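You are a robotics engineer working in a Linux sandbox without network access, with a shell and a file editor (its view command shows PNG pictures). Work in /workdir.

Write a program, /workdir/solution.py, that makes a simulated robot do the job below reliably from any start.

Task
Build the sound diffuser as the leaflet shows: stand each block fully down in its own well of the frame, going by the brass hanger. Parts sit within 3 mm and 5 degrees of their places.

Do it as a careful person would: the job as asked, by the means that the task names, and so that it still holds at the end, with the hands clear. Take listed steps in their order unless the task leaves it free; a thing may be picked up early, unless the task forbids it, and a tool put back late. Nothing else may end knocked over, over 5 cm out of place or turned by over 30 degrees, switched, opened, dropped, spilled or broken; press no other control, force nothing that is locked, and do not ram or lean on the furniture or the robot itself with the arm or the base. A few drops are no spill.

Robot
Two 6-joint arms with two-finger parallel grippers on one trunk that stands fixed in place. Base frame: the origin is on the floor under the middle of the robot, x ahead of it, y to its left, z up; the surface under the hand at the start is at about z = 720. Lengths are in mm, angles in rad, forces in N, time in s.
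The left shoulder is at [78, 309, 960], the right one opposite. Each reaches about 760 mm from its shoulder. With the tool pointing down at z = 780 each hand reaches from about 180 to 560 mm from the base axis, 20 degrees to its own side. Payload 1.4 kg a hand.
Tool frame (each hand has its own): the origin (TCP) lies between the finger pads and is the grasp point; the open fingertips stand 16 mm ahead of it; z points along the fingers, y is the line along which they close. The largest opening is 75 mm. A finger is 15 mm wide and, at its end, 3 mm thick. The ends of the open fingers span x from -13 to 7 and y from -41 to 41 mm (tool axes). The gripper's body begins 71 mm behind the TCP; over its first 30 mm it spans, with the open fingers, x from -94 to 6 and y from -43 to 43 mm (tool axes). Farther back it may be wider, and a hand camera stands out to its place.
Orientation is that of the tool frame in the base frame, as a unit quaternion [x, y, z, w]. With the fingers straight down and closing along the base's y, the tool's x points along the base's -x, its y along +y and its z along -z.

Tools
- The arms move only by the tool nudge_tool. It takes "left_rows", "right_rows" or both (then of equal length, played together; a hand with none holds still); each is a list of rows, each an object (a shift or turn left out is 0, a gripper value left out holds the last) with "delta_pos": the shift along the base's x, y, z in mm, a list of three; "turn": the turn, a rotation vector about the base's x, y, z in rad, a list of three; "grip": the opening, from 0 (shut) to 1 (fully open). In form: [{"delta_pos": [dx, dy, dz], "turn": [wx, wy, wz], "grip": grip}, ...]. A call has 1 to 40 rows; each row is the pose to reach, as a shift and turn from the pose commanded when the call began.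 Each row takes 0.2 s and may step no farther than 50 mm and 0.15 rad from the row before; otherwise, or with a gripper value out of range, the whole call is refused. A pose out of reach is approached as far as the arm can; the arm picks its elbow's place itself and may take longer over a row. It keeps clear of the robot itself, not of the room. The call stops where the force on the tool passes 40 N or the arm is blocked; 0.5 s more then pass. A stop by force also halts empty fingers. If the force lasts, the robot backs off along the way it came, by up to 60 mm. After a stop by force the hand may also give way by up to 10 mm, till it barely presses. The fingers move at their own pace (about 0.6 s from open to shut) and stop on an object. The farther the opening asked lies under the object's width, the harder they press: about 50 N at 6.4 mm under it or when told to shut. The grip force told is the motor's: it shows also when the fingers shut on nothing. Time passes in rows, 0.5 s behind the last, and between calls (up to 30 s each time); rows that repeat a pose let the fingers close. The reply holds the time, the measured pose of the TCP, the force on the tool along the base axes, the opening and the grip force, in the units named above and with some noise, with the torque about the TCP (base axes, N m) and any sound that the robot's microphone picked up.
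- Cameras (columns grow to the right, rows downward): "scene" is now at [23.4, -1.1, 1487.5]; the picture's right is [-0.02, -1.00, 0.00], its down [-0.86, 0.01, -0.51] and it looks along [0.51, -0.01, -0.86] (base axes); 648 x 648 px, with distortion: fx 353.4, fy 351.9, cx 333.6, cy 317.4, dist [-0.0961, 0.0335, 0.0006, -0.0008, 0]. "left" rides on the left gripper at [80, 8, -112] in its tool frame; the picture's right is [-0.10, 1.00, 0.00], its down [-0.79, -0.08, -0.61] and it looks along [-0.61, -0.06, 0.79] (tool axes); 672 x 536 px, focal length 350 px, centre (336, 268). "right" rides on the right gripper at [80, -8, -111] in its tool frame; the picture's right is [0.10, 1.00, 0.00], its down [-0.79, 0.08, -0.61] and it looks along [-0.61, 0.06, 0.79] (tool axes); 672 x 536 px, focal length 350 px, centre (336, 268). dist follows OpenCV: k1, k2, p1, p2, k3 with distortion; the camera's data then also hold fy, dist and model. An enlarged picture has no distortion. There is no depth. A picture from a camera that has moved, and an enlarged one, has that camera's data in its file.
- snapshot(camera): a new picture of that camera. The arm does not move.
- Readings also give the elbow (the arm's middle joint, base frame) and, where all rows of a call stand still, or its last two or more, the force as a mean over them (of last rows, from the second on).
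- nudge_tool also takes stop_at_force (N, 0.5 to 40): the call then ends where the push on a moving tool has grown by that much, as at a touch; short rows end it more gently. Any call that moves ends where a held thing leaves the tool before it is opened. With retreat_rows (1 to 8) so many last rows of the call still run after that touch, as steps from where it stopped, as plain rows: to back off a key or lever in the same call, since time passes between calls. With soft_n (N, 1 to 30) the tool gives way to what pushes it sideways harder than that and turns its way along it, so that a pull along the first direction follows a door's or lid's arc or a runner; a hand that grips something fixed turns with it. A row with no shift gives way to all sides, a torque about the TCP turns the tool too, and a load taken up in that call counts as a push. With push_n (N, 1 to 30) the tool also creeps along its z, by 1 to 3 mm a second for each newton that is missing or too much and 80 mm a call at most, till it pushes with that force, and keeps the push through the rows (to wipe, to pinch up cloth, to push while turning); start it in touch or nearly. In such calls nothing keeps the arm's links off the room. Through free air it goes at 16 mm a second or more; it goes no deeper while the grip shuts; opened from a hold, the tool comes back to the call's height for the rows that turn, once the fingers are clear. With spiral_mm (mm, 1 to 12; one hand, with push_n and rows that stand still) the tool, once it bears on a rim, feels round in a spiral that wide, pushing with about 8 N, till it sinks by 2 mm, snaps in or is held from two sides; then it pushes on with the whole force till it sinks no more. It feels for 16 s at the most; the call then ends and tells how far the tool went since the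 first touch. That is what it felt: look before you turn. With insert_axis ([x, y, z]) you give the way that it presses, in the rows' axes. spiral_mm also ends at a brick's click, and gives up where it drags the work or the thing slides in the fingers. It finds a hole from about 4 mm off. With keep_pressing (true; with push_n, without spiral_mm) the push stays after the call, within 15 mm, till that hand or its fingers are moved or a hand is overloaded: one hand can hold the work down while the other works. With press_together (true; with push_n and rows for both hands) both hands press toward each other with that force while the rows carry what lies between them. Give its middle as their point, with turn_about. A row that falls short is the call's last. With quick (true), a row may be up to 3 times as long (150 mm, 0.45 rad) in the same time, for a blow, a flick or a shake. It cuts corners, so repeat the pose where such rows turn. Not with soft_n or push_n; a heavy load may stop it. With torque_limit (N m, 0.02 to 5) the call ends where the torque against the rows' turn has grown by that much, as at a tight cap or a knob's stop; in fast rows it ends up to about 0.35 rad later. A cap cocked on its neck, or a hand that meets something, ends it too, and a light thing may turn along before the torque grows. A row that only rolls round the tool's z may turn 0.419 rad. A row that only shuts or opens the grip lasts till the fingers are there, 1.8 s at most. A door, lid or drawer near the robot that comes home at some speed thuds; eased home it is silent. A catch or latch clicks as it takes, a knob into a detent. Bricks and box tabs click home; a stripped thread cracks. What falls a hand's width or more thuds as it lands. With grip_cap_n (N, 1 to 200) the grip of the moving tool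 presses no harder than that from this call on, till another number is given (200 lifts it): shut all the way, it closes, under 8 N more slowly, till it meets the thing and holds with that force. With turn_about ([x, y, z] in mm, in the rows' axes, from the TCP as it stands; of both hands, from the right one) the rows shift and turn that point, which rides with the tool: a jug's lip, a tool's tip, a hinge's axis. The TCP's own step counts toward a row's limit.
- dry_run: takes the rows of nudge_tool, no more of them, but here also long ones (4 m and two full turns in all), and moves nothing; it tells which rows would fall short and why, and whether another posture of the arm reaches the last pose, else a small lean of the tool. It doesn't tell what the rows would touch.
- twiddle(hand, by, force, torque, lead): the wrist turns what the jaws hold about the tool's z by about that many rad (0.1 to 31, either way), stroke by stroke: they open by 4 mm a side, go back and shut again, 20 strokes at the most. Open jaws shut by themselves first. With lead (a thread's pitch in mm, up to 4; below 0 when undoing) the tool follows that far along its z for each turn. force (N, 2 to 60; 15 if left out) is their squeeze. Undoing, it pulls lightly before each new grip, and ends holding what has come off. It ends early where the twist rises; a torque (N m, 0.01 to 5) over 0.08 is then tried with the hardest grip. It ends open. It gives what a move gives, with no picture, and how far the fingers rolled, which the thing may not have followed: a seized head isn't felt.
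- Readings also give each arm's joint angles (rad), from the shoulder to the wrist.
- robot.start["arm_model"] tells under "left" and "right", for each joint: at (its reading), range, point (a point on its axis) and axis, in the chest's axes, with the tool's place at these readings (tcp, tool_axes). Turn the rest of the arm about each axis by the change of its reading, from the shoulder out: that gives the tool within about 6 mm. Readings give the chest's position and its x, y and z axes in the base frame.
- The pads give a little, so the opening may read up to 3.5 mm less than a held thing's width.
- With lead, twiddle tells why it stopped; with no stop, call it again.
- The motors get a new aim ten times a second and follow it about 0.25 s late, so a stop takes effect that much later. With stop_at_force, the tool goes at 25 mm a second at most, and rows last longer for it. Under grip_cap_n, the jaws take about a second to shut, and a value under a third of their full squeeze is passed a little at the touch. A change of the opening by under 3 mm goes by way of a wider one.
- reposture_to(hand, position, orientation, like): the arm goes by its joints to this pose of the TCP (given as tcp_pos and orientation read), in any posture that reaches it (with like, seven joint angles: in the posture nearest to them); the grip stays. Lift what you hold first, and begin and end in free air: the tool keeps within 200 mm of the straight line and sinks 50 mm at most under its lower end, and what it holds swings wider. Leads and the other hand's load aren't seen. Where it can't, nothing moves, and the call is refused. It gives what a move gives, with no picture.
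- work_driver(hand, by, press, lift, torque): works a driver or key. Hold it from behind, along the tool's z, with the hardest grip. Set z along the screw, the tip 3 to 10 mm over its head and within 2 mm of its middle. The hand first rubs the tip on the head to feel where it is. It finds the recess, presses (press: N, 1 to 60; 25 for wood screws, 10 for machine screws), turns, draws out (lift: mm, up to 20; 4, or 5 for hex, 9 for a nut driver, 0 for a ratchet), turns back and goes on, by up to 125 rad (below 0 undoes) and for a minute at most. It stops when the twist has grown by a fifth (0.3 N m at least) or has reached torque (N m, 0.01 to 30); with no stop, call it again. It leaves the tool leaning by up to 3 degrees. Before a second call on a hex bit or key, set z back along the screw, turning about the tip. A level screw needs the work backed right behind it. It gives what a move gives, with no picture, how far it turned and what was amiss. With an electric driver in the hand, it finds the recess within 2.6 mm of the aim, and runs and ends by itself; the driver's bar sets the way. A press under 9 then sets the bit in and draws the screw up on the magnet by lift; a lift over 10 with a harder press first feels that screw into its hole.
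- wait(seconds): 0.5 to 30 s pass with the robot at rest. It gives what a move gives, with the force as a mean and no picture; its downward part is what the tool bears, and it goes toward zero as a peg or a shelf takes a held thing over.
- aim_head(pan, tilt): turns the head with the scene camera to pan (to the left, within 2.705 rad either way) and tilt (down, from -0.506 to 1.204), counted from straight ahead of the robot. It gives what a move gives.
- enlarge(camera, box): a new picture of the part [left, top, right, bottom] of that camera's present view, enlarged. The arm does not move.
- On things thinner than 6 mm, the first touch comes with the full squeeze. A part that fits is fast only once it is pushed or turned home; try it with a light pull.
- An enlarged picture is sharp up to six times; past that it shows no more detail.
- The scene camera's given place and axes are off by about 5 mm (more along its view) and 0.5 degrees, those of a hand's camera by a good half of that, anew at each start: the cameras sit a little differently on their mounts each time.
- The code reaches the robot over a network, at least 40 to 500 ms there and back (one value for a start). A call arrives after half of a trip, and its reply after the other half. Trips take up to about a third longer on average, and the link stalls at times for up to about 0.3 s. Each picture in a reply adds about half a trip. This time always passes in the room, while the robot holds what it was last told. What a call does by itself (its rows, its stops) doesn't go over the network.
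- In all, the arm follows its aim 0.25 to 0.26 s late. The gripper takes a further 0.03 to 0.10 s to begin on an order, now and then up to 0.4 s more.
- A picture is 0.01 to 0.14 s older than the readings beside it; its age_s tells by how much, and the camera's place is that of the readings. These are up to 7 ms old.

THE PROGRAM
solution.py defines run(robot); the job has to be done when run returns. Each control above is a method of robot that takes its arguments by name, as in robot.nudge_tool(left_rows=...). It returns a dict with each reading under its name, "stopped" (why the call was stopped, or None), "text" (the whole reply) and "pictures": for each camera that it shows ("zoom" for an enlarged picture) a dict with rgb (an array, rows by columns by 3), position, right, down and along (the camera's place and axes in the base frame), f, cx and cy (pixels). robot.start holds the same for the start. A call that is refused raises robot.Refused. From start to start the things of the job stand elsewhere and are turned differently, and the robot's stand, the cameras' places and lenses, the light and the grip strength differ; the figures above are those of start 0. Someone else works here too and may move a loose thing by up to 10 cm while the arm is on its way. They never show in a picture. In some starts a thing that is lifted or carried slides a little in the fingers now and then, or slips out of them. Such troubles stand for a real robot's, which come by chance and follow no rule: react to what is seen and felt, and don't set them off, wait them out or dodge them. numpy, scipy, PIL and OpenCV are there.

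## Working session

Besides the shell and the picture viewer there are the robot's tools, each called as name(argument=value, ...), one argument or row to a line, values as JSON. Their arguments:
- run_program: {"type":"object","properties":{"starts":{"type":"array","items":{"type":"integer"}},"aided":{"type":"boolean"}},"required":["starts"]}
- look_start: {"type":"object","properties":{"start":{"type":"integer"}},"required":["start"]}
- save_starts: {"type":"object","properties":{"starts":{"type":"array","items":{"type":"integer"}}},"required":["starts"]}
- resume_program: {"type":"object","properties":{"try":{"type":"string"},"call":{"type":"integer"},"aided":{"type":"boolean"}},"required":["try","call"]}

Start 0 reads:
time_s: 0.0
left_tcp_pos: [361.6, 479.2, 944.9]
left_orientation: [-0.005, 1.0, 0.003, 0.003]
left_ft_force: [-0.7, -0.9, -0.9]
left_wrist_torque: [0.01, 0.02, 0.05]
left_opening: 75.0
left_grasp_force: 0.0
left_joint angles: [-0.478, 0.454, 0.0, 1.403, 1.276, 1.576, -0.468]
left_elbow: [180.9, 362.0, 1197.0]
right_tcp_pos: [288.4, -567.4, 945.6]
right_orientation: [0.005, 1.0, -0.005, -0.001]
right_ft_force: [-1.3, 0.2, 0.8]
right_wrist_torque: [-0.02, 0.02, -0.09]
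right_opening: 75.0
right_grasp_force: 0.1
right_joint angles: [-0.773, 0.424, 0.0, 1.447, 1.265, 1.58, -0.763]
right_elbow: [152.0, -389.9, 1200.9]
chest position: [-0.1, -0.1, 960.0]
chest axes: [[1.0, -0.0004, 0.0], [0.0004, 1.0, 0.0], [0.0, 0.0, 1.0]]
head pan, tilt: [-0.017, 1.033]
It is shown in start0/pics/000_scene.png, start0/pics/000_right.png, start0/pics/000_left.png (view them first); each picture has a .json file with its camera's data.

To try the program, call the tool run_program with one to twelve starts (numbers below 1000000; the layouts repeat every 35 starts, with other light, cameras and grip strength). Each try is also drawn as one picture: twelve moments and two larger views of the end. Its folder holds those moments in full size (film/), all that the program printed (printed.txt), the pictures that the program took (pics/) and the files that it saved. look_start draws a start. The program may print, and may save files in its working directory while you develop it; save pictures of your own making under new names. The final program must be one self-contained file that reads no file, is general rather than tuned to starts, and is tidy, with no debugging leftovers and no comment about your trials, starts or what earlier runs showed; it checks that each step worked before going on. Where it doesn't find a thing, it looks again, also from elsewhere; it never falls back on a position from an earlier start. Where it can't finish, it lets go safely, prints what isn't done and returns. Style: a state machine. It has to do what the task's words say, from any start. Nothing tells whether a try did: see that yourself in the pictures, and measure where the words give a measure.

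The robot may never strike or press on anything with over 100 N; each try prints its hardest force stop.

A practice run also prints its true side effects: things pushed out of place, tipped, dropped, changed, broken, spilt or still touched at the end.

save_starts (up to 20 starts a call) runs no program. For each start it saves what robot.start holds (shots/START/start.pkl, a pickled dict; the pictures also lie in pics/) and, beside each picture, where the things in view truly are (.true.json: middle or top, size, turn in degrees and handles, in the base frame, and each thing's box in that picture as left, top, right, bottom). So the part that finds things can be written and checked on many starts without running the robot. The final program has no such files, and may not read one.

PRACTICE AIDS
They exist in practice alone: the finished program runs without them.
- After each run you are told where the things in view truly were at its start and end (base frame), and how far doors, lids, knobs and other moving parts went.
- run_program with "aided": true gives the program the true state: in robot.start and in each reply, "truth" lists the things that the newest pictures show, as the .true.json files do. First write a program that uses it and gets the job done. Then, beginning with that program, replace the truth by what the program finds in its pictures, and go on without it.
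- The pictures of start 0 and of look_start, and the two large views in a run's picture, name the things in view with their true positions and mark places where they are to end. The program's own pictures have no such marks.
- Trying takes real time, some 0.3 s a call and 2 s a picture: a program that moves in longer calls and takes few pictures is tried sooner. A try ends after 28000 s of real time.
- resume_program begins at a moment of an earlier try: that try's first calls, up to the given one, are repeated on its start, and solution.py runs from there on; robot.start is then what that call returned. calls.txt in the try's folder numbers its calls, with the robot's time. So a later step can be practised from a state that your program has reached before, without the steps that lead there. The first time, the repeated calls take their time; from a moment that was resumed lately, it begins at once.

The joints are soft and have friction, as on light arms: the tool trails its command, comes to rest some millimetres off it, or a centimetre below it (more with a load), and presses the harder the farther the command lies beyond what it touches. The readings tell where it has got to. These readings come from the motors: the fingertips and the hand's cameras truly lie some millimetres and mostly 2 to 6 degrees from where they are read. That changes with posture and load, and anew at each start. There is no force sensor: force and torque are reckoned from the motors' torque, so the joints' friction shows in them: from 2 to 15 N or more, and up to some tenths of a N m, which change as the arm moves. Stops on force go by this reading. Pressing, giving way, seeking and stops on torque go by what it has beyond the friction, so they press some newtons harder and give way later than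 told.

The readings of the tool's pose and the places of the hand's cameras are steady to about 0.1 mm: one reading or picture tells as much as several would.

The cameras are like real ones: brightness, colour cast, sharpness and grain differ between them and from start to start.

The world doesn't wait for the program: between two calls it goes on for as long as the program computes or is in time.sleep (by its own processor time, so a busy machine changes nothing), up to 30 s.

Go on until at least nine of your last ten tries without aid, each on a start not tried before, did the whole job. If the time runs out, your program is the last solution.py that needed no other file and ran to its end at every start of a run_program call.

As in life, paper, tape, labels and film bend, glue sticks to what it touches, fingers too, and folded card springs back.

```bash
cd /workdir; ls -laR . | head -50; cat start0/pics/*.json; nproc; free -g; python3 -c "import cv2, scipy, numpy; print(cv2.__version__, scipy.__version__, numpy.__version__)"
```

```text
.:
total 16
drwxr-xr-x  4 agent agent 4096 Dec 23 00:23 .
drwxr-xr-x 22 root  root  4096 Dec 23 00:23 ..
drwxr-xr-x  2 agent agent 4096 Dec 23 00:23 pics
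drwxr-xr-x  3 agent agent 4096 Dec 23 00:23 start0

./pics:
total 8
drwxr-xr-x 2 agent agent 4096 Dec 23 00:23 .
drwxr-xr-x 4 agent agent 4096 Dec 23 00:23 ..

./start0:
total 12
drwxr-xr-x 3 agent agent 4096 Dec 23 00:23 .
drwxr-xr-x 4 agent agent 4096 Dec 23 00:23 ..
drwxr-xr-x 2 agent agent 4096 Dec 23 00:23 pics

./start0/pics:
total 1412
drwxr-xr-x 2 agent agent   4096 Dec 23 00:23 .
drwxr-xr-x 3 agent agent   4096 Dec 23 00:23 ..
-rw-r--r-- 1 agent agent    195 Jan  1  1970 000_left.json
-rw-r--r-- 1 agent agent 500801 Jan  1  1970 000_left.png
-rw-r--r-- 1 agent agent    196 Jan  1  1970 000_right.json
-rw-r--r-- 1 agent agent 392556 Jan  1  1970 000_right.png
-rw-r--r-- 1 agent agent    272 Jan  1  1970 000_scene.json
-rw-r--r-- 1 agent agent 528012 Jan  1  1970 000_scene.png
{"position": [280.2, 484.8, 1056.5], "right": [0.0883, 0.9961, 0.0067], "down": [0.7856, -0.0738, 0.6143], "along": [0.6124, -0.049, -0.789], "f": 350.1, "cx": 336.0, "cy": 268.0, "age_s": 0.111}{"position": [208.3, -572.6, 1056.1], "right": [-0.0857, 0.9963, -0.0116], "down": [0.7893, 0.075, 0.6095], "along": [0.608, 0.0431, -0.7927], "f": 350.1, "cx": 336.0, "cy": 268.0, "age_s": 0.094}{"position": [23.4, -1.1, 1487.5], "right": [-0.0173, -0.9999, 0.0], "down": [-0.8589, 0.0148, -0.512], "along": [0.5119, -0.0088, -0.859], "f": 353.4, "cx": 333.6, "cy": 317.4, "fy": 351.9, "dist": [-0.0961, 0.0335, 0.0006, -0.0008, 0], "model": "radial", "age_s": 0.082}2
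               total        used        free      shared  buff/cache   available
Mem:               3           0           3           0           0           3
Swap:              0           0           0
4.12.0 1.16.1 2.3.5
```

View /workdir/start0/pics/000_scene.png

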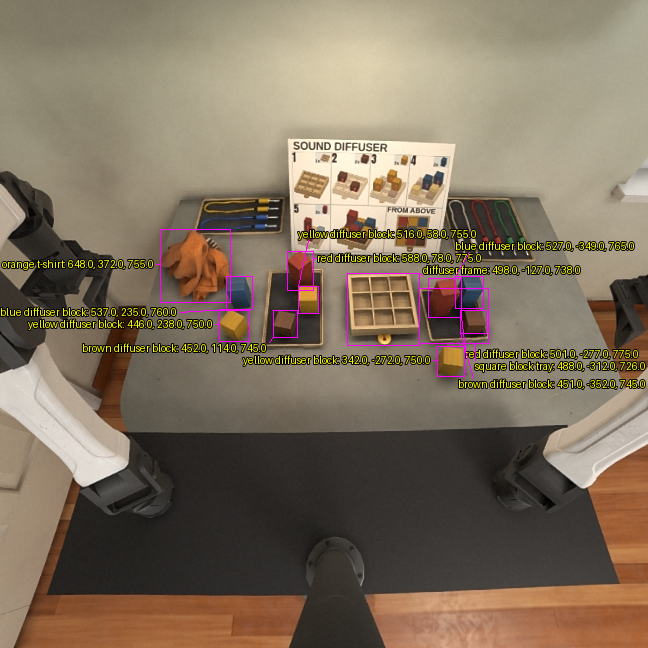

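View /workdir/start0/pics/000_right.png

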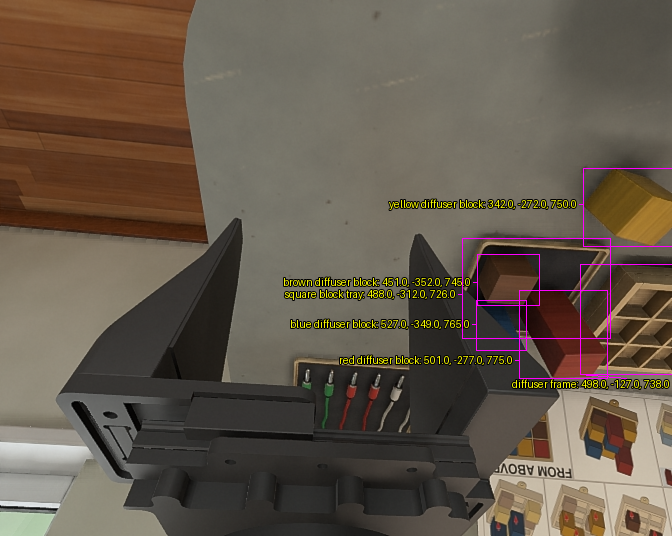

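View /workdir/start0/pics/000_left.png

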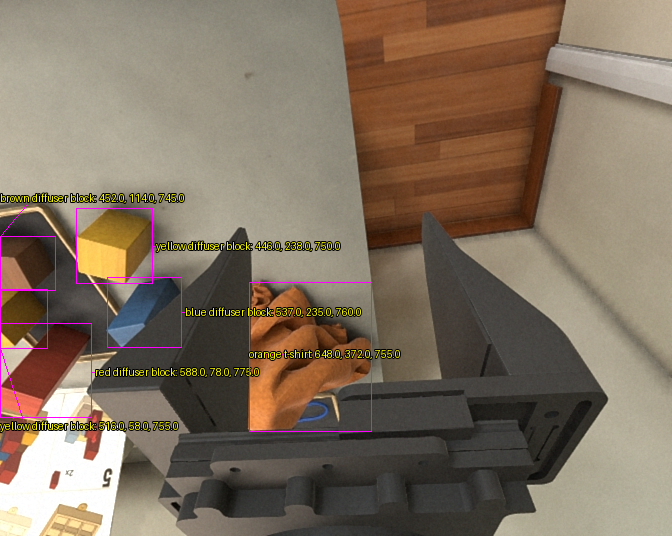

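save_starts(
  starts=[0,1,2,3,4,5,6,7,8,9,10,11,12,13,14,15,16,17,18,19],
)

```text
shots/0: start.pkl, pics/000_scene.true.json, pics/000_right.true.json, pics/000_left.true.json
shots/1: start.pkl, pics/000_scene.true.json, pics/000_right.true.json, pics/000_left.true.json
shots/2: start.pkl, pics/000_scene.true.json, pics/000_right.true.json, pics/000_left.true.json
shots/3: start.pkl, pics/000_scene.true.json, pics/000_right.true.json, pics/000_left.true.json
shots/4: start.pkl, pics/000_scene.true.json, pics/000_right.true.json, pics/000_left.true.json
shots/5: start.pkl, pics/000_scene.true.json, pics/000_right.true.json, pics/000_left.true.json
shots/6: start.pkl, pics/000_scene.true.json, pics/000_right.true.json, pics/000_left.true.json
shots/7: start.pkl, pics/000_scene.true.json, pics/000_right.true.json, pics/000_left.true.json
shots/8: start.pkl, pics/000_scene.true.json, pics/000_right.true.json, pics/000_left.true.json
shots/9: start.pkl, pics/000_scene.true.json, pics/000_right.true.json, pics/000_left.true.json
shots/10: start.pkl, pics/000_scene.true.json, pics/000_right.true.json, pics/000_left.true.json
shots/11: start.pkl, pics/000_scene.true.json, pics/000_right.true.json, pics/000_left.true.json
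shots/12: start.pkl, pics/000_scene.true.json, pics/000_right.true.json, pics/000_left.true.json
shots/13: start.pkl, pics/000_scene.true.json, pics/000_right.true.json, pics/000_left.true.json
shots/14: start.pkl, pics/000_scene.true.json, pics/000_right.true.json, pics/000_left.true.json
shots/15: start.pkl, pics/000_scene.true.json, pics/000_right.true.json, pics/000_left.true.json
shots/16: start.pkl, pics/000_scene.true.json, pics/000_right.true.json, pics/000_left.true.json
shots/17: start.pkl, pics/000_scene.true.json, pics/000_right.true.json, pics/000_left.true.json
shots/18: start.pkl, pics/000_scene.true.json, pics/000_right.true.json, pics/000_left.true.json
shots/19: start.pkl, pics/000_scene.true.json, pics/000_right.true.json, pics/000_left.true.json
```

```bash
cd /workdir; ls -R shots/0; cat shots/0/pics/000_scene.true.json; echo; python3 -c "
import pickle
d=pickle.load(open('shots/0/start.pkl','rb'))
for k,v in d.items():
    if k=='pictures':
        for c,p in v.items(): print(c,{a:(b if a!='rgb' else b.shape) for a,b in p.items()})
    else: print(k,':',v)
"
python3 -c "
import pickle,numpy as np,cv2
ims=[]
for s in range(12):
    d=pickle.load(open(f'shots/{s}/start.pkl','rb'))
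    im=d['pictures']['scene']['rgb'][100:440,100:580].copy()
    cv2.putText(im,str(s),(5,25),0,0.8,(255,0,0),2)
    ims.append(im)
g=np.vstack([np.hstack(ims[i:i+3]) for i in range(0,12,3)])
cv2.imwrite('/tmp/g.png',g[...,::-1])
"
```

```text
shots/0:
pics
start.pkl

shots/0/pics:
000_left.json
000_left.png
000_left.true.json
000_right.json
000_right.png
000_right.true.json
000_scene.json
000_scene.png
000_scene.true.json
{"time_s": 0.0, "things": [{"name": "diffuser frame", "centre": [498.0, -127.0, 738.0], "size": [165.0, 193.0, 36.0], "yaw": -89.0, "tilt": 0, "foot_top_z": [720.0, 756.0], "box": [347, 273, 419, 345]}, {"name": "red diffuser block", "centre": [588.0, 78.0, 775.0], "size": [45.0, 45.0, 100.0], "yaw": 44.0, "tilt": 0, "foot_top_z": [725.0, 825.0], "box": [287, 251, 313, 290]}, {"name": "yellow diffuser block", "centre": [446.0, 238.0, 750.0], "size": [45.0, 45.0, 60.0], "yaw": -30.0, "tilt": 0, "foot_top_z": [720.0, 780.0], "box": [219, 310, 249, 341]}, {"name": "blue diffuser block", "centre": [537.0, 235.0, 760.0], "size": [45.0, 45.0, 80.0], "yaw": 94.0, "tilt": 0, "foot_top_z": [720.0, 800.0], "box": [226, 276, 252, 309]}, {"name": "brown diffuser block", "centre": [452.0, 114.0, 745.0], "size": [45.0, 45.0, 40.0], "yaw": 167.0, "tilt": 0, "foot_top_z": [725.0, 765.0], "box": [273, 310, 297, 337]}, {"name": "blue diffuser block", "centre": [527.0, -349.0, 765.0], "size": [45.0, 45.0, 80.0], "yaw": -88.0, "tilt": 0, "foot_top_z": [725.0, 805.0], "box": [455, 276, 483, 308]}, {"name": "yellow diffuser block", "centre": [342.0, -272.0, 750.0], "size": [45.0, 45.0, 60.0], "yaw": -10.0, "tilt": 0, "foot_top_z": [720.0, 780.0], "box": [437, 346, 464, 376]}, {"name": "yellow diffuser block", "centre": [516.0, 58.0, 755.0], "size": [45.0, 45.0, 60.0], "yaw":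 -90.0, "tilt": 0, "foot_top_z": [725.0, 785.0], "box": [298, 286, 318, 313]}, {"name": "red diffuser block", "centre": [501.0, -277.0, 775.0], "size": [45.0, 45.0, 100.0], "yaw": 100.0, "tilt": 0, "foot_top_z": [725.0, 825.0], "box": [428, 278, 461, 317]}, {"name": "brown diffuser block", "centre": [451.0, -352.0, 745.0], "size": [45.0, 45.0, 40.0], "yaw": -88.0, "tilt": 0, "foot_top_z": [725.0, 765.0], "box": [460, 310, 486, 333]}, {"name": "orange t-shirt", "centre": [648.0, 372.0, 755.0], "corners": [[585.0, 269.0, 727.0], [733.0, 333.0, 730.0], [716.0, 480.0, 724.0], [548.0, 400.0, 726.0]], "top_z": 848.0, "own_corners": [[653.0, 452.0, 722.0], [671.0, 377.0, 721.0], [550.0, 355.0, 721.0], [721.0, 432.0, 723.0]], "lies_open": 0.17, "neck": [596.0, 280.0, 722.0], "box": [160, 229, 230, 302]}, {"name": "square block tray", "centre": [488.0, -312.0, 726.0], "size": [150.0, 160.0, 12.0], "yaw": -88.0, "tilt": 0, "foot_top_z": [720.0, 732.0], "box": [419, 288, 488, 343]}]}
stopped : None
text : time_s: 0.0
left_tcp_pos: [361.6, 479.2, 944.9]
left_orientation: [-0.005, 1.0, 0.003, 0.003]
left_ft_force: [-0.7, -0.9, -0.9]
left_wrist_torque: [0.01, 0.02, 0.05]
left_opening: 75.0
left_grasp_force: 0.0
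left_joint angles: [-0.478, 0.454, 0.0, 1.403, 1.276, 1.576, -0.468]
left_elbow: [180.9, 362.0, 1197.0]
right_tcp_pos: [288.4, -567.4, 945.6]
right_orientation: [0.005, 1.0, -0.005, -0.001]
right_ft_force: [-1.3, 0.2, 0.8]
right_wrist_torque: [-0.02, 0.02, -0.09]
right_opening: 75.0
right_grasp_force: 0.1
right_joint angles: [-0.773, 0.424, 0.0, 1.447, 1.265, 1.58, -0.763]
right_elbow: [152.0, -389.9, 1200.9]
chest position: [-0.1, -0.1, 960.0]
chest axes: [[1.0, -0.0004, 0.0], [0.0004, 1.0, 0.0], [0.0, 0.0, 1.0]]
head pan, tilt: [-0.017, 1.033]
time_s : 0.0
left_tcp_pos : [361.6, 479.2, 944.9]
left_orientation : [-0.005, 1.0, 0.003, 0.003]
left_ft_force : [-0.7, -0.9, -0.9]
left_wrist_torque : [0.01, 0.02, 0.05]
left_opening : 75.0
left_grasp_force : 0.0
left_joint angles : [-0.478, 0.454, 0.0, 1.403, 1.276, 1.576, -0.468]
left_elbow : [180.9, 362.0, 1197.0]
right_tcp_pos : [288.4, -567.4, 945.6]
right_orientation : [0.005, 1.0, -0.005, -0.001]
right_ft_force : [-1.3, 0.2, 0.8]
right_wrist_torque : [-0.02, 0.02, -0.09]
right_opening : 75.0
right_grasp_force : 0.1
right_joint angles : [-0.773, 0.424, 0.0, 1.447, 1.265, 1.58, -0.763]
right_elbow : [152.0, -389.9, 1200.9]
chest position : [-0.1, -0.1, 960.0]
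chest axes : [[1.0, -0.0004, 0.0], [0.0004, 1.0, 0.0], [0.0, 0.0, 1.0]]
head pan, tilt : [-0.017, 1.033]
scene {'position': array([ 2.3400e+01, -1.1000e+00,  1.4875e+03]), 'right': array([-0.0173, -0.9999,  0.    ]), 'down': array([-0.8589,  0.0148, -0.512 ]), 'along': array([ 0.5119, -0.0088, -0.859 ]), 'f': 353.4, 'cx': 333.6, 'cy': 317.4, 'fy': 351.9, 'dist': array([-0.0961,  0.0335,  0.0006, -0.0008,  0.    ]), 'model': 'radial', 'age_s': 0.082, 'rgb': (648, 648, 3)}
right {'position': array([ 208.3, -572.6, 1056.1]), 'right': array([-0.0857,  0.9963, -0.0116]), 'down': array([0.7893, 0.075 , 0.6095]), 'along': array([ 0.608 ,  0.0431, -0.7927]), 'f': 350.1, 'cx': 336.0, 'cy': 268.0, 'age_s': 0.094, 'rgb': (536, 672, 3)}
left {'position': array([ 280.2,  484.8, 1056.5]), 'right': array([0.0883, 0.9961, 0.0067]), 'down': array([ 0.7856, -0.0738,  0.6143]), 'along': array([ 0.6124, -0.049 , -0.789 ]), 'f': 350.1, 'cx': 336.0, 'cy': 268.0, 'age_s': 0.111, 'rgb': (536, 672, 3)}
arm_model : {'left': {'at': [-0.47839, 0.45379, 0.0, 1.40412, 1.27601, 1.57551, -0.46827], 'range': [[-2.58309, 3.01942], [-1.53589, 2.05949], [0.0, 0.0], [0.03491, 3.05433], [-1.53589, 1.53589], [0.03491, 3.10669], [-2.05949, 2.05949]], 'point': [[60.0, 300.0, -40.9], [77.8, 309.2, 0.0], [77.8, 309.2, 0.0], [180.5, 362.5, 237.3], [404.2, 478.5, 225.4], [439.7, 496.9, 151.7], [404.8, 479.0, 116.1]], 'axis': [[0.0, 0.0, -1.0], [-0.4604, 0.8877, 0.0], [0.0, 0.0, 0.0], [-0.4604, 0.8877, 0.0], [-0.4604, 0.8877, 0.0], [0.8877, 0.4604, 0.0077], [-0.0047, -0.0078, 1.0]], 'slides': [False, False, False, False, False, False, False], 'tcp': [361.5, 479.6, -15.1], 'tool_axes': [[-0.9999, -0.0102, -0.0048], [-0.0102, 0.9999, 0.0077], [0.0047, 0.0078, -1.0]]}, 'right': {'at': [-0.77318, 0.42342, 0.0, 1.44635,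 1.26501, 1.57935, -0.76271], 'range': [[-2.58309, 3.01942], [-1.53589, 2.05949], [0.0, 0.0], [0.03491, 3.05433], [-1.53589, 1.53589], [0.03491, 3.10669], [-2.05949, 2.05949]], 'point': [[60.0, -300.0, -40.9], [74.3, -314.0, 0.0], [74.3, -314.0, 0.0], [152.0, -389.7, 240.7], [332.2, -565.6, 225.9], [360.8, -593.5, 152.1], [332.5, -566.3, 116.6]], 'axis': [[0.0, 0.0, 1.0], [0.6984, 0.7157, 0.0], [0.0, 0.0, 0.0], [0.6984, 0.7157, 0.0], [0.6984, 0.7157, 0.0], [-0.7157, 0.6984, -0.0068], [-0.0011, -0.0109, -0.9999]], 'slides': [False, False, False, False, False, False, False], 'tcp': [288.3, -567.3, -14.4], 'tool_axes': [[-0.9999, 0.0106, 0.001], [0.0106, 0.9999, -0.0109], [-0.0011, -0.0109, -0.9999]]}}
```

View /tmp/g.png

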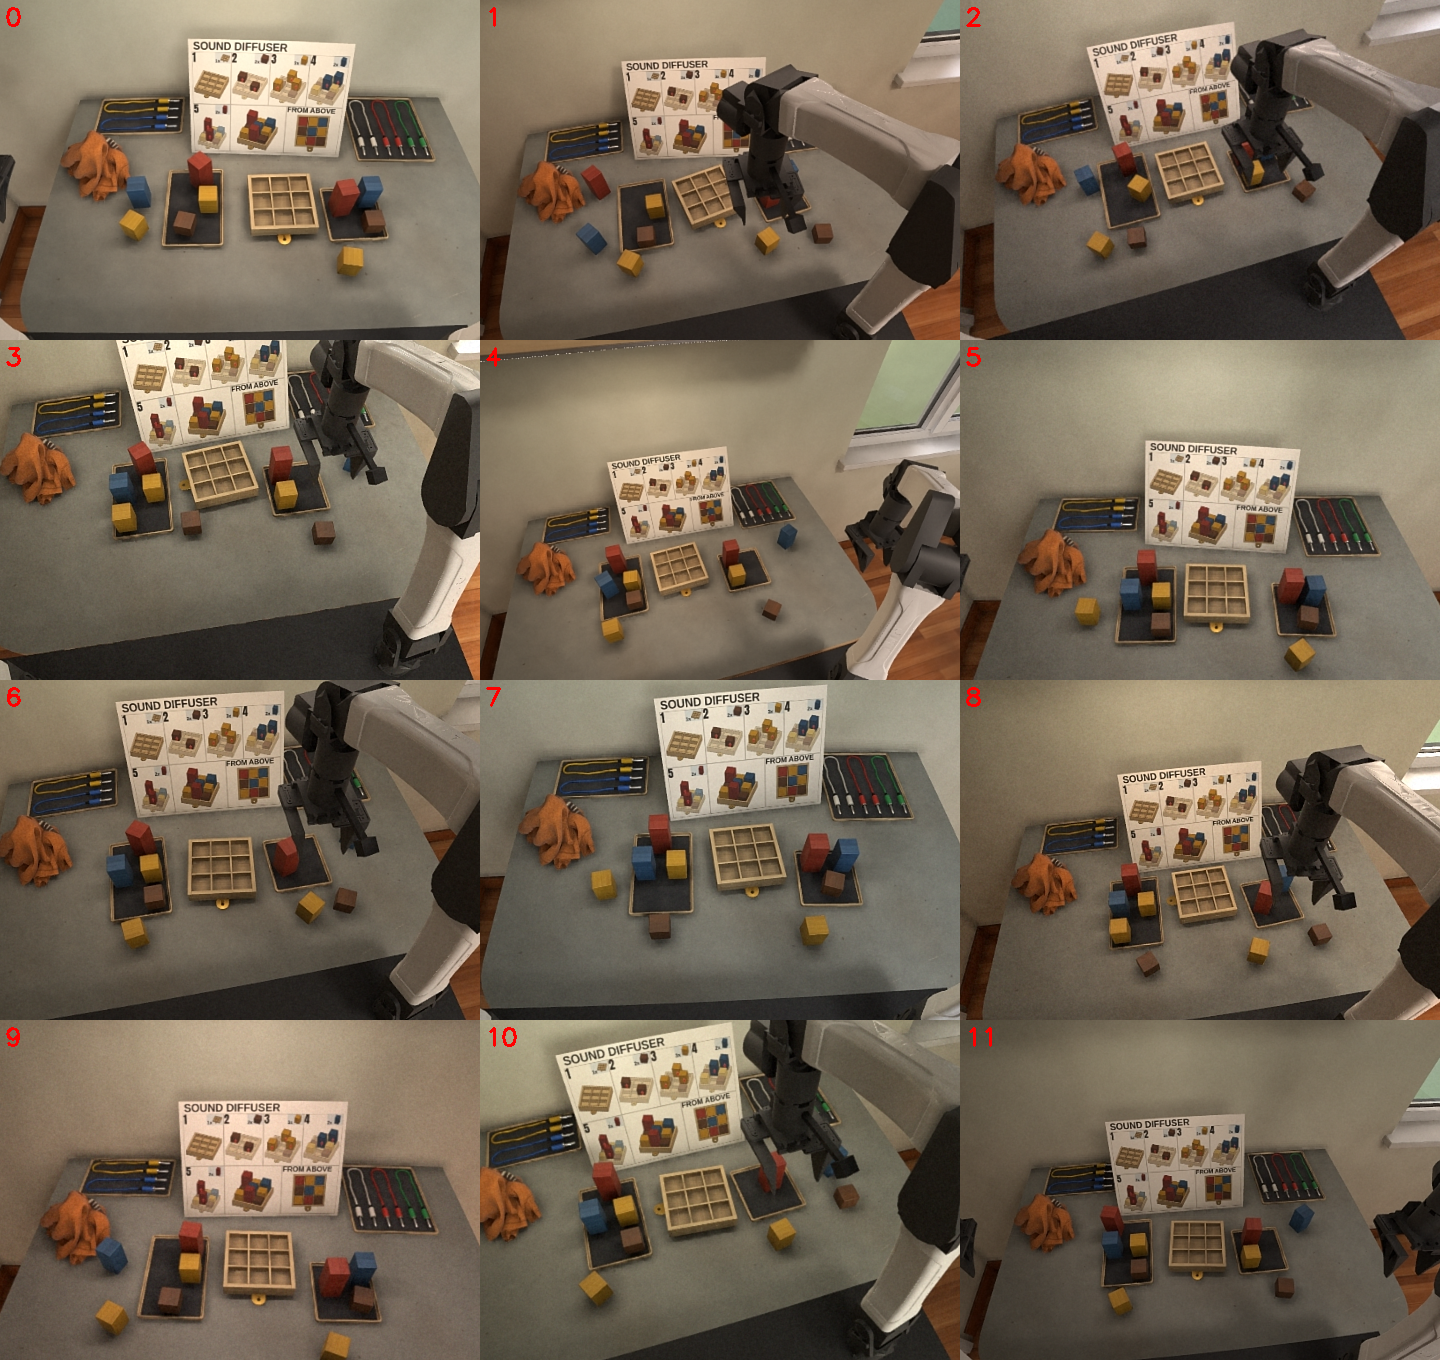

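```bash
cd /workdir; python3 -c "
import pickle,json,numpy as np
for s in range(20):
    d=pickle.load(open(f'shots/{s}/start.pkl','rb'))
    T={}
    for c in ['scene','left','right']:
        for t in json.load(open(f'shots/{s}/pics/000_{c}.true.json'))['things']:
            T[(t['name'],tuple(t.get('centre',[])))]=t
    p=d['pictures']['scene']
    print(s,'L',d['left_tcp_pos'],'R',d['right_tcp_pos'],d['right_orientation'],'head',d['head pan, tilt'],p['position'],p['f'],'chest',d['chest position'])
    o=[]
    for k,t in sorted(T.items()):
        if 'shirt' in k[0]: continue
        n=k[0].replace(' diffuser block','').replace('diffuser ','')
        o.append(f\"{n}({int(t['centre'][0])},{int(t['centre'][1])},{int(t['foot_top_z'][0])};{int(t['yaw'])})\"+('TILT' if t['tilt'] else ''))
    print('   ',' '.join(o))
"
cat > solution.py <<'E'
def run(robot):
    r=robot.enlarge(camera='scene',box=[280,130,460,260])
    print(r['text']); print({k:v for k,v in r['pictures']['zoom'].items() if k!='rgb'}, r['pictures']['zoom']['rgb'].shape)
    r=robot.enlarge(camera='scene',box=[330,255,440,365])
    print({k:v for k,v in r['pictures']['zoom'].items() if k!='rgb'}, r['pictures']['zoom']['rgb'].shape)
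    r=robot.enlarge(camera='scene',box=[335,170,445,280])
    r=robot.snapshot(camera='left')
    print(r.keys(), r['text'])
    r=robot.nudge_tool(left_rows=[{'delta_pos':[0,0,10]}])
    print(r.keys(), r['pictures'].keys(), r['text'])
    r=robot.dry_run(left_rows=[{'delta_pos':[200,-700,-150]}])
    print(r.keys(), r['text'])
    r=robot.dry_run(left_rows=[{'delta_pos':[100,-300,-150]}])
    print(r.keys(), r['text'])
    r=robot.aim_head(pan=0,tilt=0.9)
    print(r.keys(), r['pictures'].keys(), r['text'])
    print([a for a in dir(robot) if not a.startswith('_')])
E
```

```text
0 L [361.6, 479.2, 944.9] R [288.4, -567.4, 945.6] [0.005, 1.0, -0.005, -0.001] head [-0.017, 1.033] [ 2.3400e+01 -1.1000e+00  1.4875e+03] 353.4 chest [-0.1, -0.1, 960.0]
    blue(527,-349,725;-88) blue(537,235,720;94) brown(451,-352,725;-88) brown(452,114,725;167) frame(498,-127,720;-89) red(501,-277,725;100) red(588,78,725;44) square block tray(488,-312,720;-88) yellow(342,-272,720;-10) yellow(446,238,720;-30) yellow(516,58,725;-90)
1 L [284.9, 426.4, 971.7] R [290.6, -164.6, 999.3] [-0.004, 1.0, 0.004, 0.001] head [-0.209, 1.044] [  21.2  -14.2 1486.8] 306.3 chest [0.0, 0.1, 960.0]
    blue(441,237,720;131) blue(546,-344,725;-82) brown(343,-390,720;81) brown(428,93,725;-3) frame(521,-101,720;-77) long block tray(516,96,720;-90) red(489,-276,725;12) red(625,222,720;126) square block tray(504,-312,720;-82) yellow(348,-227,720;24) yellow(355,140,720;-34) yellow(516,58,725;-90)
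2 L [377.2, 446.6, 944.3] R [305.7, -253.8, 975.6] [-0.004, 1.0, -0.004, 0.004] head [-0.283, 1.121] [  14.8  -17.7 1481.7] 301.6 chest [0.0, -0.0, 960.0]
    blue(522,-393,725;-89) blue(554,148,720;12) brown(347,47,720;172) brown(354,-445,720;112) frame(500,-143,720;-89) long block tray(516,46,720;-90) red(520,-317,725;-89) red(583,29,725;12) square block tray(483,-356,720;-89) yellow(348,143,720;-133) yellow(444,-318,725;-89) yellow(486,8,725;134)
3 L [350.8, 495.5, 944.9] R [392.6, -263.7, 946.3] [-0.004, 1.0, 0.004, 0.003] head [-0.15, 1.138] [  15.2   -9.3 1480.6] 353.4 chest [0.1, 0.1, 960.0]
    blue(566,184,725;-90) blue(578,-430,720;143) brown(379,-286,720;174) brown(458,25,720;0) frame(594,-49,720;-173) red(568,-216,725;-90) red(634,126,725;-64) square block tray(530,-254,720;-90) white patch plug(766,-334,725;-90)TILT yellow(489,184,725;-90) yellow(492,-216,725;-90) yellow(566,108,725;-90)
4 L [340.4, 506.8, 945.4] R [312.6, -539.0, 945.1] [0.005, 1.0, -0.006, 0.001] head [-0.248, 0.916] [  28.4  -18.8 1496. ] 269.8 chest [-0.0, 0.0, 960.1]
    blue(554,201,725;-65) blue(605,-447,720;113) brown(349,-287,720;-43) brown(489,121,725;-88) frame(568,-37,720;-86) red(568,-216,725;-90) red(642,164,725;-88) square block tray(530,-254,720;-90) yellow(398,192,720;96) yellow(492,-216,725;-90) yellow(554,121,725;177)
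5 L [357.6, 485.7, 944.7] R [235.5, -487.5, 1015.3] [0.004, 1.0, -0.004, -0.001] head [-0.028, 0.878] [  34.3   -2.3 1497.4] 348.1 chest [-0.1, 0.1, 960.0]
    blue(515,-331,725;0) blue(516,134,725;-90) brown(439,58,725;-90) brown(448,-309,725;-14) frame(521,-83,720;-93) red(525,-273,725;-94) red(593,96,725;-90) square block tray(485,-309,720;-94) yellow(346,-265,720;-150) yellow(476,242,720;177) yellow(516,58,725;-90)
6 L [277.3, 431.7, 995.4] R [328.8, -218.4, 1006.9] [-0.004, 1.0, 0.004, 0.002] head [-0.185, 1.08] [  18.9  -12.2 1484.2] 349.9 chest [-0.1, -0.1, 960.0]
    blue(516,184,725;-90) blue(531,-429,720;-138) brown(347,-346,720;152) brown(439,108,725;-90) frame(482,-63,720;-98) red(474,-228,725;18) red(592,124,725;54) square block tray(486,-263,720;-90) yellow(339,-251,720;34) yellow(350,158,720;100) yellow(516,108,725;-90)
7 L [359.0, 483.4, 945.4] R [292.1, -563.0, 945.7] [0.004, 1.0, -0.005, 0.0] head [-0.052, 1.068] [  20.9   -3.5 1485.1] 372.0 chest [0.0, -0.1, 960.0]
    blue(516,134,725;-90) blue(519,-347,725;-92) brown(362,96,720;91) brown(452,-311,725;161) frame(531,-113,720;-85) red(522,-271,725;-92) red(593,96,725;-90) square block tray(482,-308,720;-92) yellow(332,-242,720;-88) yellow(469,228,720;-171) yellow(516,58,725;-90)
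8 L [366.3, 470.6, 947.0] R [313.0, -241.4, 1020.2] [-0.003, 1.0, 0.003, 0.002] head [-0.133, 0.977] [  26.3   -9.6 1491.3] 307.6 chest [0.3, -0.0, 959.9]
    blue(516,134,725;-90) blue(545,-348,725;0) brown(340,66,720;116) brown(359,-407,720;96) frame(541,-94,720;-178) red(477,-274,725;152) red(593,96,725;-90) square block tray(494,-308,720;-85) yellow(332,-221,720;155) yellow(439,134,725;-90) yellow(516,58,725;-90)
9 L [268.7, 453.6, 974.2] R [253.0, -470.6, 1000.7] [0.006, 1.0, -0.003, -0.002] head [0.03, 0.909] [  31.2    2.3 1496.6] 372.7 chest [-0.0, -0.2, 960.1]
    blue(518,-292,725;-90) blue(542,299,720;154) brown(435,146,725;175) brown(448,-286,725;-105) frame(537,-53,720;-90) red(487,-220,725;-178) red(579,109,725;81) square block tray(480,-254,720;-90) yellow(327,-207,720;-20) yellow(385,266,720;155) yellow(516,108,725;-90)
10 L [371.8, 461.4, 945.1] R [316.4, -236.7, 1016.4] [-0.003, 1.0, 0.003, 0.002] head [-0.286, 1.079] [  17.6  -18.6 1484.4] 361.3 chest [-0.1, 0.1, 960.0]
    blue(516,134,725;-90) blue(518,-483,720;-76) brown(413,-478,720;-91) brown(439,58,725;-90) frame(511,-102,720;175) red(514,-309,725;94) red(600,86,725;77) square block tray(500,-299,720;-88) yellow(342,155,720;-59) yellow(353,-275,720;101) yellow(516,58,725;-90)
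11 L [351.8, 493.7, 943.5] R [240.4, -483.4, 978.1] [0.005, 1.0, -0.003, -0.003] head [-0.103, 0.969] [  27.2   -7.5 1492. ] 291.8 chest [-0.2, 0.1, 959.9]
    blue(516,184,725;-90) blue(562,-408,720;117) brown(340,-294,720;-103) brown(439,108,725;-90) frame(494,-65,720;-96) long block tray(516,146,720;-90) red(510,-229,725;-7) red(598,187,725;76) square block tray(480,-254,720;-90) yellow(341,158,720;-158) yellow(442,-216,725;-90) yellow(516,108,725;-90)
12 L [288.8, 419.1, 982.9] R [327.2, -221.5, 945.3] [-0.003, 1.0, 0.004, 0.003] head [-0.274, 1.016] [  21.9  -19.1 1488.7] 358.0 chest [-0.2, 0.1, 960.0]
    blue(515,138,725;-93) blue(560,-469,720;26) brown(435,65,725;-93) brown(456,-468,720;-124) frame(498,-123,720;-93) long block tray(513,100,720;-93) red(507,-276,725;82) red(590,96,725;-93) square block tray(480,-304,720;-90) yellow(344,173,720;88) yellow(442,-266,725;-90) yellow(511,62,725;-93)
13 L [321.4, 91.4, 945.3] R [306.7, -250.8, 1027.7] [-0.003, 1.0, 0.0, 0.003] head [-0.155, 1.047] [  21.6  -10.5 1486.5] 278.1 chest [0.0, -0.0, 960.1]
    blue(501,247,720;79) blue(509,-335,725;-163) brown(339,-393,720;38) brown(343,64,720;141) frame(543,-121,720;-86) long block tray(516,96,720;-90) red(518,-266,725;-90) red(605,113,725;-4) square block tray(480,-304,720;-90) yellow(339,135,720;-91) yellow(347,-270,720;-112) yellow(514,81,725;-105)
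14 L [287.7, 414.5, 969.4] R [356.3, -305.5, 946.3] [-0.004, 1.0, 0.003, 0.004] head [-0.264, 1.103] [  16.3  -16.9 1482.8] 370.8 chest [0.1, 0.1, 960.1]
    blue(508,-420,720;55) blue(574,123,725;-179) brown(403,-349,720;121) brown(408,15,720;145) frame(518,-133,720;-89) red(568,-266,725;-90) red(656,136,725;127) square block tray(530,-304,720;-90) yellow(492,-266,725;-90) yellow(500,135,725;-88) yellow(580,62,725;-88)
15 L [295.0, 401.5, 971.0] R [281.4, -180.0, 1012.2] [-0.004, 1.0, 0.004, 0.001] head [-0.265, 1.059] [  19.3  -17.8 1485.7] 366.4 chest [0.1, -0.1, 959.9]
    blue(522,153,720;53) blue(525,-397,725;-87) brown(340,-403,720;46) brown(355,15,720;-94) frame(512,-164,720;-94) long block tray(516,45,720;-90) red(522,-321,725;-87) red(590,65,725;-30) square block tray(486,-360,720;-87) yellow(329,-301,720;-125) yellow(394,204,720;-102) yellow(486,11,725;-7)
16 L [286.4, 424.1, 1001.0] R [290.3, -165.1, 993.4] [-0.004, 1.0, 0.005, 0.002] head [-0.365, 0.962] [  23.1  -26.4 1492.6] 301.4 chest [-0.1, -0.1, 960.0]
    blue(548,-424,720;84) blue(573,147,725;-85) brown(376,-367,720;146) brown(395,51,720;-177) frame(559,-89,720;-91) red(653,115,725;-85) square block tray(539,-302,720;-91) yellow(384,-230,720;81) yellow(405,160,720;-11) yellow(579,71,725;-85)
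17 L [377.4, 443.2, 944.4] R [210.9, -513.2, 975.9] [0.004, 1.0, -0.005, -0.002] head [-0.363, 1.066] [  16.8  -23.8 1485.3] 321.8 chest [-0.0, -0.0, 960.1]
    blue(544,-419,720;1) blue(566,134,725;-90) brown(431,-124,720;-6) brown(480,-409,720;-80) frame(605,-111,720;90) red(550,-342,725;-85) red(618,58,725;-154) yellow(393,128,720;-40) yellow(406,-268,720;105) yellow(524,65,725;-119)
18 L [337.0, 510.6, 944.7] R [315.8, -535.4, 944.9] [0.004, 1.0, -0.005, 0.001] head [0.007, 1.023] [2.4100e+01 5.0000e-01 1.4882e+03] 347.6 chest [0.0, 0.1, 960.1]
    blue(566,184,725;-90) blue(568,-292,725;-90) brown(406,151,720;-159) brown(492,-292,725;-90) frame(588,-35,720;-89) red(524,-225,725;-168) red(643,146,725;-90) square block tray(530,-254,720;-90) yellow(374,238,720;151) yellow(402,-232,720;-151) yellow(566,108,725;-90)
19 L [286.4, 424.4, 1017.9] R [229.8, -494.3, 1024.8] [0.006, 1.0, -0.004, 0.0] head [-0.25, 1.126] [  14.9  -15.5 1481.3] 268.0 chest [-0.1, 0.1, 959.9]
    blue(516,134,725;-90) blue(528,-349,725;-87) brown(340,97,720;-124) brown(449,-341,725;-34) frame(522,-119,720;-88) red(524,-273,725;-87) red(578,138,725;100) square block tray(488,-313,720;-87) yellow(333,186,720;102) yellow(334,-231,720;109) yellow(535,72,725;0)
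```

run_program(
  starts=[0],
  aided=true,
)

```text
start 0: the program ran to its end; ended at 3 s after 8 calls; force stops 0; side effects: none; picture: runs/002_start0/film.png
truly, at the start (base frame, mm): diffuser frame middle [498.0, -127.0, 738.0], turned -89.0 degrees; red diffuser block middle [588.0, 78.0, 775.0], turned 44.0 degrees; yellow diffuser block middle [446.0, 238.0, 750.0], turned -30.0 degrees; blue diffuser block middle [537.0, 235.0, 760.0], turned 94.0 degrees; brown diffuser block middle [452.0, 114.0, 745.0], turned 167.0 degrees; blue diffuser block middle [527.0, -349.0, 765.0], turned -88.0 degrees; yellow diffuser block middle [342.0, -272.0, 750.0], turned -10.0 degrees; yellow diffuser block middle [516.0, 58.0, 755.0], turned -90.0 degrees; red diffuser block middle [501.0, -277.0, 775.0], turned 100.0 degrees; brown diffuser block middle [451.0, -352.0, 745.0], turned -88.0 degrees; orange t-shirt middle [648.0, 372.0, 755.0], its own corners (two of the hem, then the upper outer ends) [[653.0, 452.0, 722.0], [671.0, 377.0, 721.0], [550.0, 355.0, 721.0], [721.0, 432.0, 723.0]], the middle of its top edge [596.0, 280.0, 722.0], 17% lying open; square block tray middle [488.0, -312.0, 726.0], turned -88.0 degrees
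truly, at the end (base frame, mm): diffuser frame middle [498.0, -127.0, 738.0], turned -89.0 degrees; red diffuser block middle [588.0, 78.0, 775.0], turned 44.0 degrees; yellow diffuser block middle [446.0, 238.0, 750.0], turned -30.0 degrees; blue diffuser block middle [537.0, 235.0, 760.0], turned 94.0 degrees; brown diffuser block middle [452.0, 114.0, 745.0], turned 167.0 degrees; blue diffuser block middle [527.0, -349.0, 765.0], turned -88.0 degrees; yellow diffuser block middle [342.0, -272.0, 750.0], turned -10.0 degrees; yellow diffuser block middle [516.0, 58.0, 755.0], turned -90.0 degrees; red diffuser block middle [501.0, -277.0, 775.0], turned 100.0 degrees; brown diffuser block middle [451.0, -352.0, 745.0], turned -88.0 degrees; orange t-shirt middle [648.0, 372.0, 755.0], its own corners (two of the hem, then the upper outer ends) [[653.0, 452.0, 722.0], [671.0, 377.0, 721.0], [550.0, 355.0, 721.0], [721.0, 432.0, 723.0]], the middle of its top edge [596.0, 280.0, 722.0], 17% lying open; square block tray middle [488.0, -312.0, 726.0], turned -88.0 degrees
, "left joints allow a turn about the tool's z of", 'chest position', 'chest axes', 'head pan, tilt', 'truth', 'pictures']) dict_keys([]) time_s: 1.3
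left_tcp_pos: [362.6, 480.2, 952.8]
left_orientation: [-0.005, 1.0, 0.005, 0.004]
left_ft_force: [-0.8, -0.6, -2.2]
left_wrist_torque: [-0.01, -0.02, -0.02]
left_opening: 75.0
left_grasp_force: 0.1
left_joint angles: [-0.478, 0.454, 0.0, 1.372, 1.304, 1.576, -0.468]
left_elbow: [180.1, 361.8, 1196.9]
right_tcp_pos: [288.3, -567.5, 945.7]
right_orientation: [0.006, 1.0, -0.005, -0.001]
right_ft_force: [-0.1, 0.0, 0.4]
right_wrist_torque: [-0.03, 0.01, -0.03]
right_opening: 75.0
right_grasp_force: 0.0
right_joint angles: [-0.775, 0.422, 0.0, 1.447, 1.265, 1.58, -0.763]
right_elbow: [152.0, -389.9, 1200.9]
left joints allow a turn about the tool's z of: [1.571, -2.618]
chest position: [-0.1, -0.1, 960.0]
chest axes: [[1.0, 0.0, 0.0], [0.0, 1.0, 0.0], [0.0, 0.0, 1.0]]
head pan, tilt: [-0.017, 1.033]
dict_keys(['stopped', 'text', 'left hand would fall short', 'truth', 'pictures']) left hand would fall short: row 1 (row 1: joint 4 at its end (1 is at the shoulder); short by 310.0 mm and 0.0 rad; no clear posture reaches the last pose from here)
dict_keys(['stopped', 'text', 'every row is in reach', 'truth', 'pictures']) every row is in reach
dict_keys(['stopped', 'text', 'time_s', 'left_tcp_pos', 'left_orientation', 'left_ft_force', 'left_wrist_torque', 'left_opening', 'left_grasp_force', 'left_joint angles', 'left_elbow', 'right_tcp_pos', 'right_orientation', 'right_ft_force', 'right_wrist_torque', 'right_opening', 'right_grasp_force', 'right_joint angles', 'right_elbow', 'chest position', 'chest axes', 'head pan, tilt', 'truth', 'pictures']) dict_keys([]) time_s: 2.6
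left_tcp_pos: [361.9, 479.9, 953.7]
left_orientation: [-0.005, 1.0, 0.004, 0.003]
left_ft_force: [-2.5, -0.8, -1.6]
left_wrist_torque: [0.04, -0.01, 0.04]
left_opening: 75.0
left_grasp_force: 0.1
left_joint angles: [-0.478, 0.454, 0.0, 1.37, 1.309, 1.576, -0.468]
left_elbow: [180.1, 361.8, 1196.9]
right_tcp_pos: [288.3, -567.5, 945.7]
right_orientation: [0.006, 1.0, -0.005, -0.001]
right_ft_force: [-0.8, 0.0, -0.2]
right_wrist_torque: [-0.02, -0.03, -0.01]
right_opening: 75.0
right_grasp_force: 0.2
right_joint angles: [-0.775, 0.422, 0.0, 1.447, 1.265, 1.58, -0.763]
right_elbow: [152.0, -389.9, 1200.9]
chest position: [-0.1, -0.1, 960.0]
chest axes: [[1.0, 0.0, 0.0], [0.0, 1.0, 0.0], [0.0, 0.0, 1.0]]
head pan, tilt: [0.0, 0.901]
['Refused', 'start']
```

```bash
cd /workdir; ls -R runs/002_start0; head -c 3500 runs/002_start0/printed.txt; cat runs/002_start0/calls.txt
```

```text
runs/002_start0:
calls.txt
film
film.png
pics
printed.txt
solution.py

runs/002_start0/film:
00_0s.png
01_0s.png
02_0s.png
03_0s.png
04_0s.png
05_0s.png
06_3s.png
07_3s.png
08_3s.png
09_3s.png
10_3s.png
11_3s.png

runs/002_start0/pics:
000_left.json
000_left.png
000_right.json
000_right.png
000_scene.json
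000_scene.png
001_zoom.json
001_zoom.png
002_zoom.json
002_zoom.png
003_zoom.json
003_zoom.png
004_left.json
004_left.png
3.48 times; it has an f, cx and cy of its own
{'position': array([ 2.3400e+01, -1.1000e+00,  1.4875e+03]), 'right': array([-0.0168, -0.9999,  0.    ]), 'down': array([-0.8589,  0.0145, -0.512 ]), 'along': array([ 0.5119, -0.0086, -0.859 ]), 'f': 1228.3, 'cx': 191.1, 'cy': 764.5, 'age_s': 0.082} (648, 648, 3)
{'position': array([ 2.3400e+01, -1.1000e+00,  1.4875e+03]), 'right': array([-0.0168, -0.9999,  0.    ]), 'down': array([-0.8589,  0.0145, -0.512 ]), 'along': array([ 0.5119, -0.0086, -0.859 ]), 'f': 2049.9, 'cx': 22.0, 'cy': 367.9, 'age_s': 0.111} (648, 648, 3)
dict_keys(['stopped', 'text', 'taken', 'truth', 'pictures']) taken
dict_keys(['stopped', 'text', 'time_s', 'left_tcp_pos', 'left_orientation', 'left_ft_force', 'left_wrist_torque', 'left_opening', 'left_grasp_force', 'left_joint angles', 'left_elbow', 'right_tcp_pos', 'right_orientation', 'right_ft_force', 'right_wrist_torque', 'right_opening', 'right_grasp_force', 'right_joint angles', 'right_elbow', "left joints allow a turn about the tool's z of", 'chest position', 'chest axes', 'head pan, tilt', 'truth', 'pictures']) dict_keys([]) time_s: 1.3
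left_tcp_pos: [362.6, 480.2, 952.8]
left_orientation: [-0.005, 1.0, 0.005, 0.004]
left_ft_force: [-0.8, -0.6, -2.2]
left_wrist_torque: [-0.01, -0.02, -0.02]
left_opening: 75.0
left_grasp_force: 0.1
left_joint angles: [-0.478, 0.454, 0.0, 1.372, 1.304, 1.576, -0.468]
left_elbow: [180.1, 361.8, 1196.9]
right_tcp_pos: [288.3, -567.5, 945.7]
right_orientation: [0.006, 1.0, -0.005, -0.001]
right_ft_force: [-0.1, 0.0, 0.4]
right_wrist_torque: [-0.03, 0.01, -0.03]
right_opening: 75.0
right_grasp_force: 0.0
right_joint angles: [-0.775, 0.422, 0.0, 1.447, 1.265, 1.58, -0.763]
right_elbow: [152.0, -389.9, 1200.9]
left joints allow a turn about the tool's z of: [1.571, -2.618]
chest position: [-0.1, -0.1, 960.0]
chest axes: [[1.0, 0.0, 0.0], [0.0, 1.0, 0.0], [0.0, 0.0, 1.0]]
head pan, tilt: [-0.017, 1.033]
dict_keys(['stopped', 'text', 'left hand would fall short', 'truth', 'pictures']) left hand would fall short: row 1 (row 1: joint 4 at its end (1 is at the shoulder); short by 310.0 mm and 0.0 rad; no clear posture reaches the last pose from here)
dict_keys(['stopped', 'text', 'every row is in reach', 'truth', 'pictures']) every row is in reach
dict_keys(['stopped', 'text', 'time_s', 'left_tcp_pos', 'left_orientation', 'left_ft_force', 'left_wrist_torque', 'left_opening', 'left_grasp_force', 'left_joint angles', 'left_elbow', 'right_tcp_pos', 'right_orientation', 'right_ft_force', 'right_wrist_torque', 'right_opening', 'right_grasp_force', 'right_joint angles', 'right_elbow', 'chest position', 'chest axes', 'head pan, tilt', 'truth', 'pictures']) dict_keys([]) time_s: 2.6
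left_tcp_pos: [361.9, 479.9, 953.7]
left_orientation: [-0.005, 1.0, 0.004, 0.003]
left_ft_force: [-2.5, -0.8, -1.6]
left_wrist_torque: [0.04, -0.01, 0.04]
left_opening: 75.0
left_grasp_force: 0.1
left_joint angles: [-0.478, 0.454, 0.0, 1.37, 1.309, 1.576, -0.468]
left_elbow: [180.1, 361.8, 1196.9]
right_tcp_pos: [288.3, -567.5, 945.7]
right_orientation: [0.006, 1.0, -0.005, -0.001]
right_ft_force: [-0.8, 0.0, -0.2]
right_wrist_torque: [-0.02, -0.03, -0.01]
right_opening: 75.0
right_grasp_force: 0.2
right_joint angles: [-0.775, 0.422, 0.0, 1.447, 1.265, 1.58, -0.763]
right_elbow: [152.0, -389.9, 1200.9]
chest position: [-0.1, -0.1, 960.0]
chest axes: [[1.0, 0.0, 0.0], [0.0, 1.0, 0.0], [0.0, 0.0, 1.0]]
head pan, tilt: [0.0, 0.901]
['Refused', 'start']
1 0.1 s enlarge
2 0.2 s enlarge
3 0.4 s enlarge
4 0.5 s snapshot
5 1.3 s nudge_tool
6 1.4 s dry_run
7 1.5 s dry_run
8 2.6 s aim_head
```

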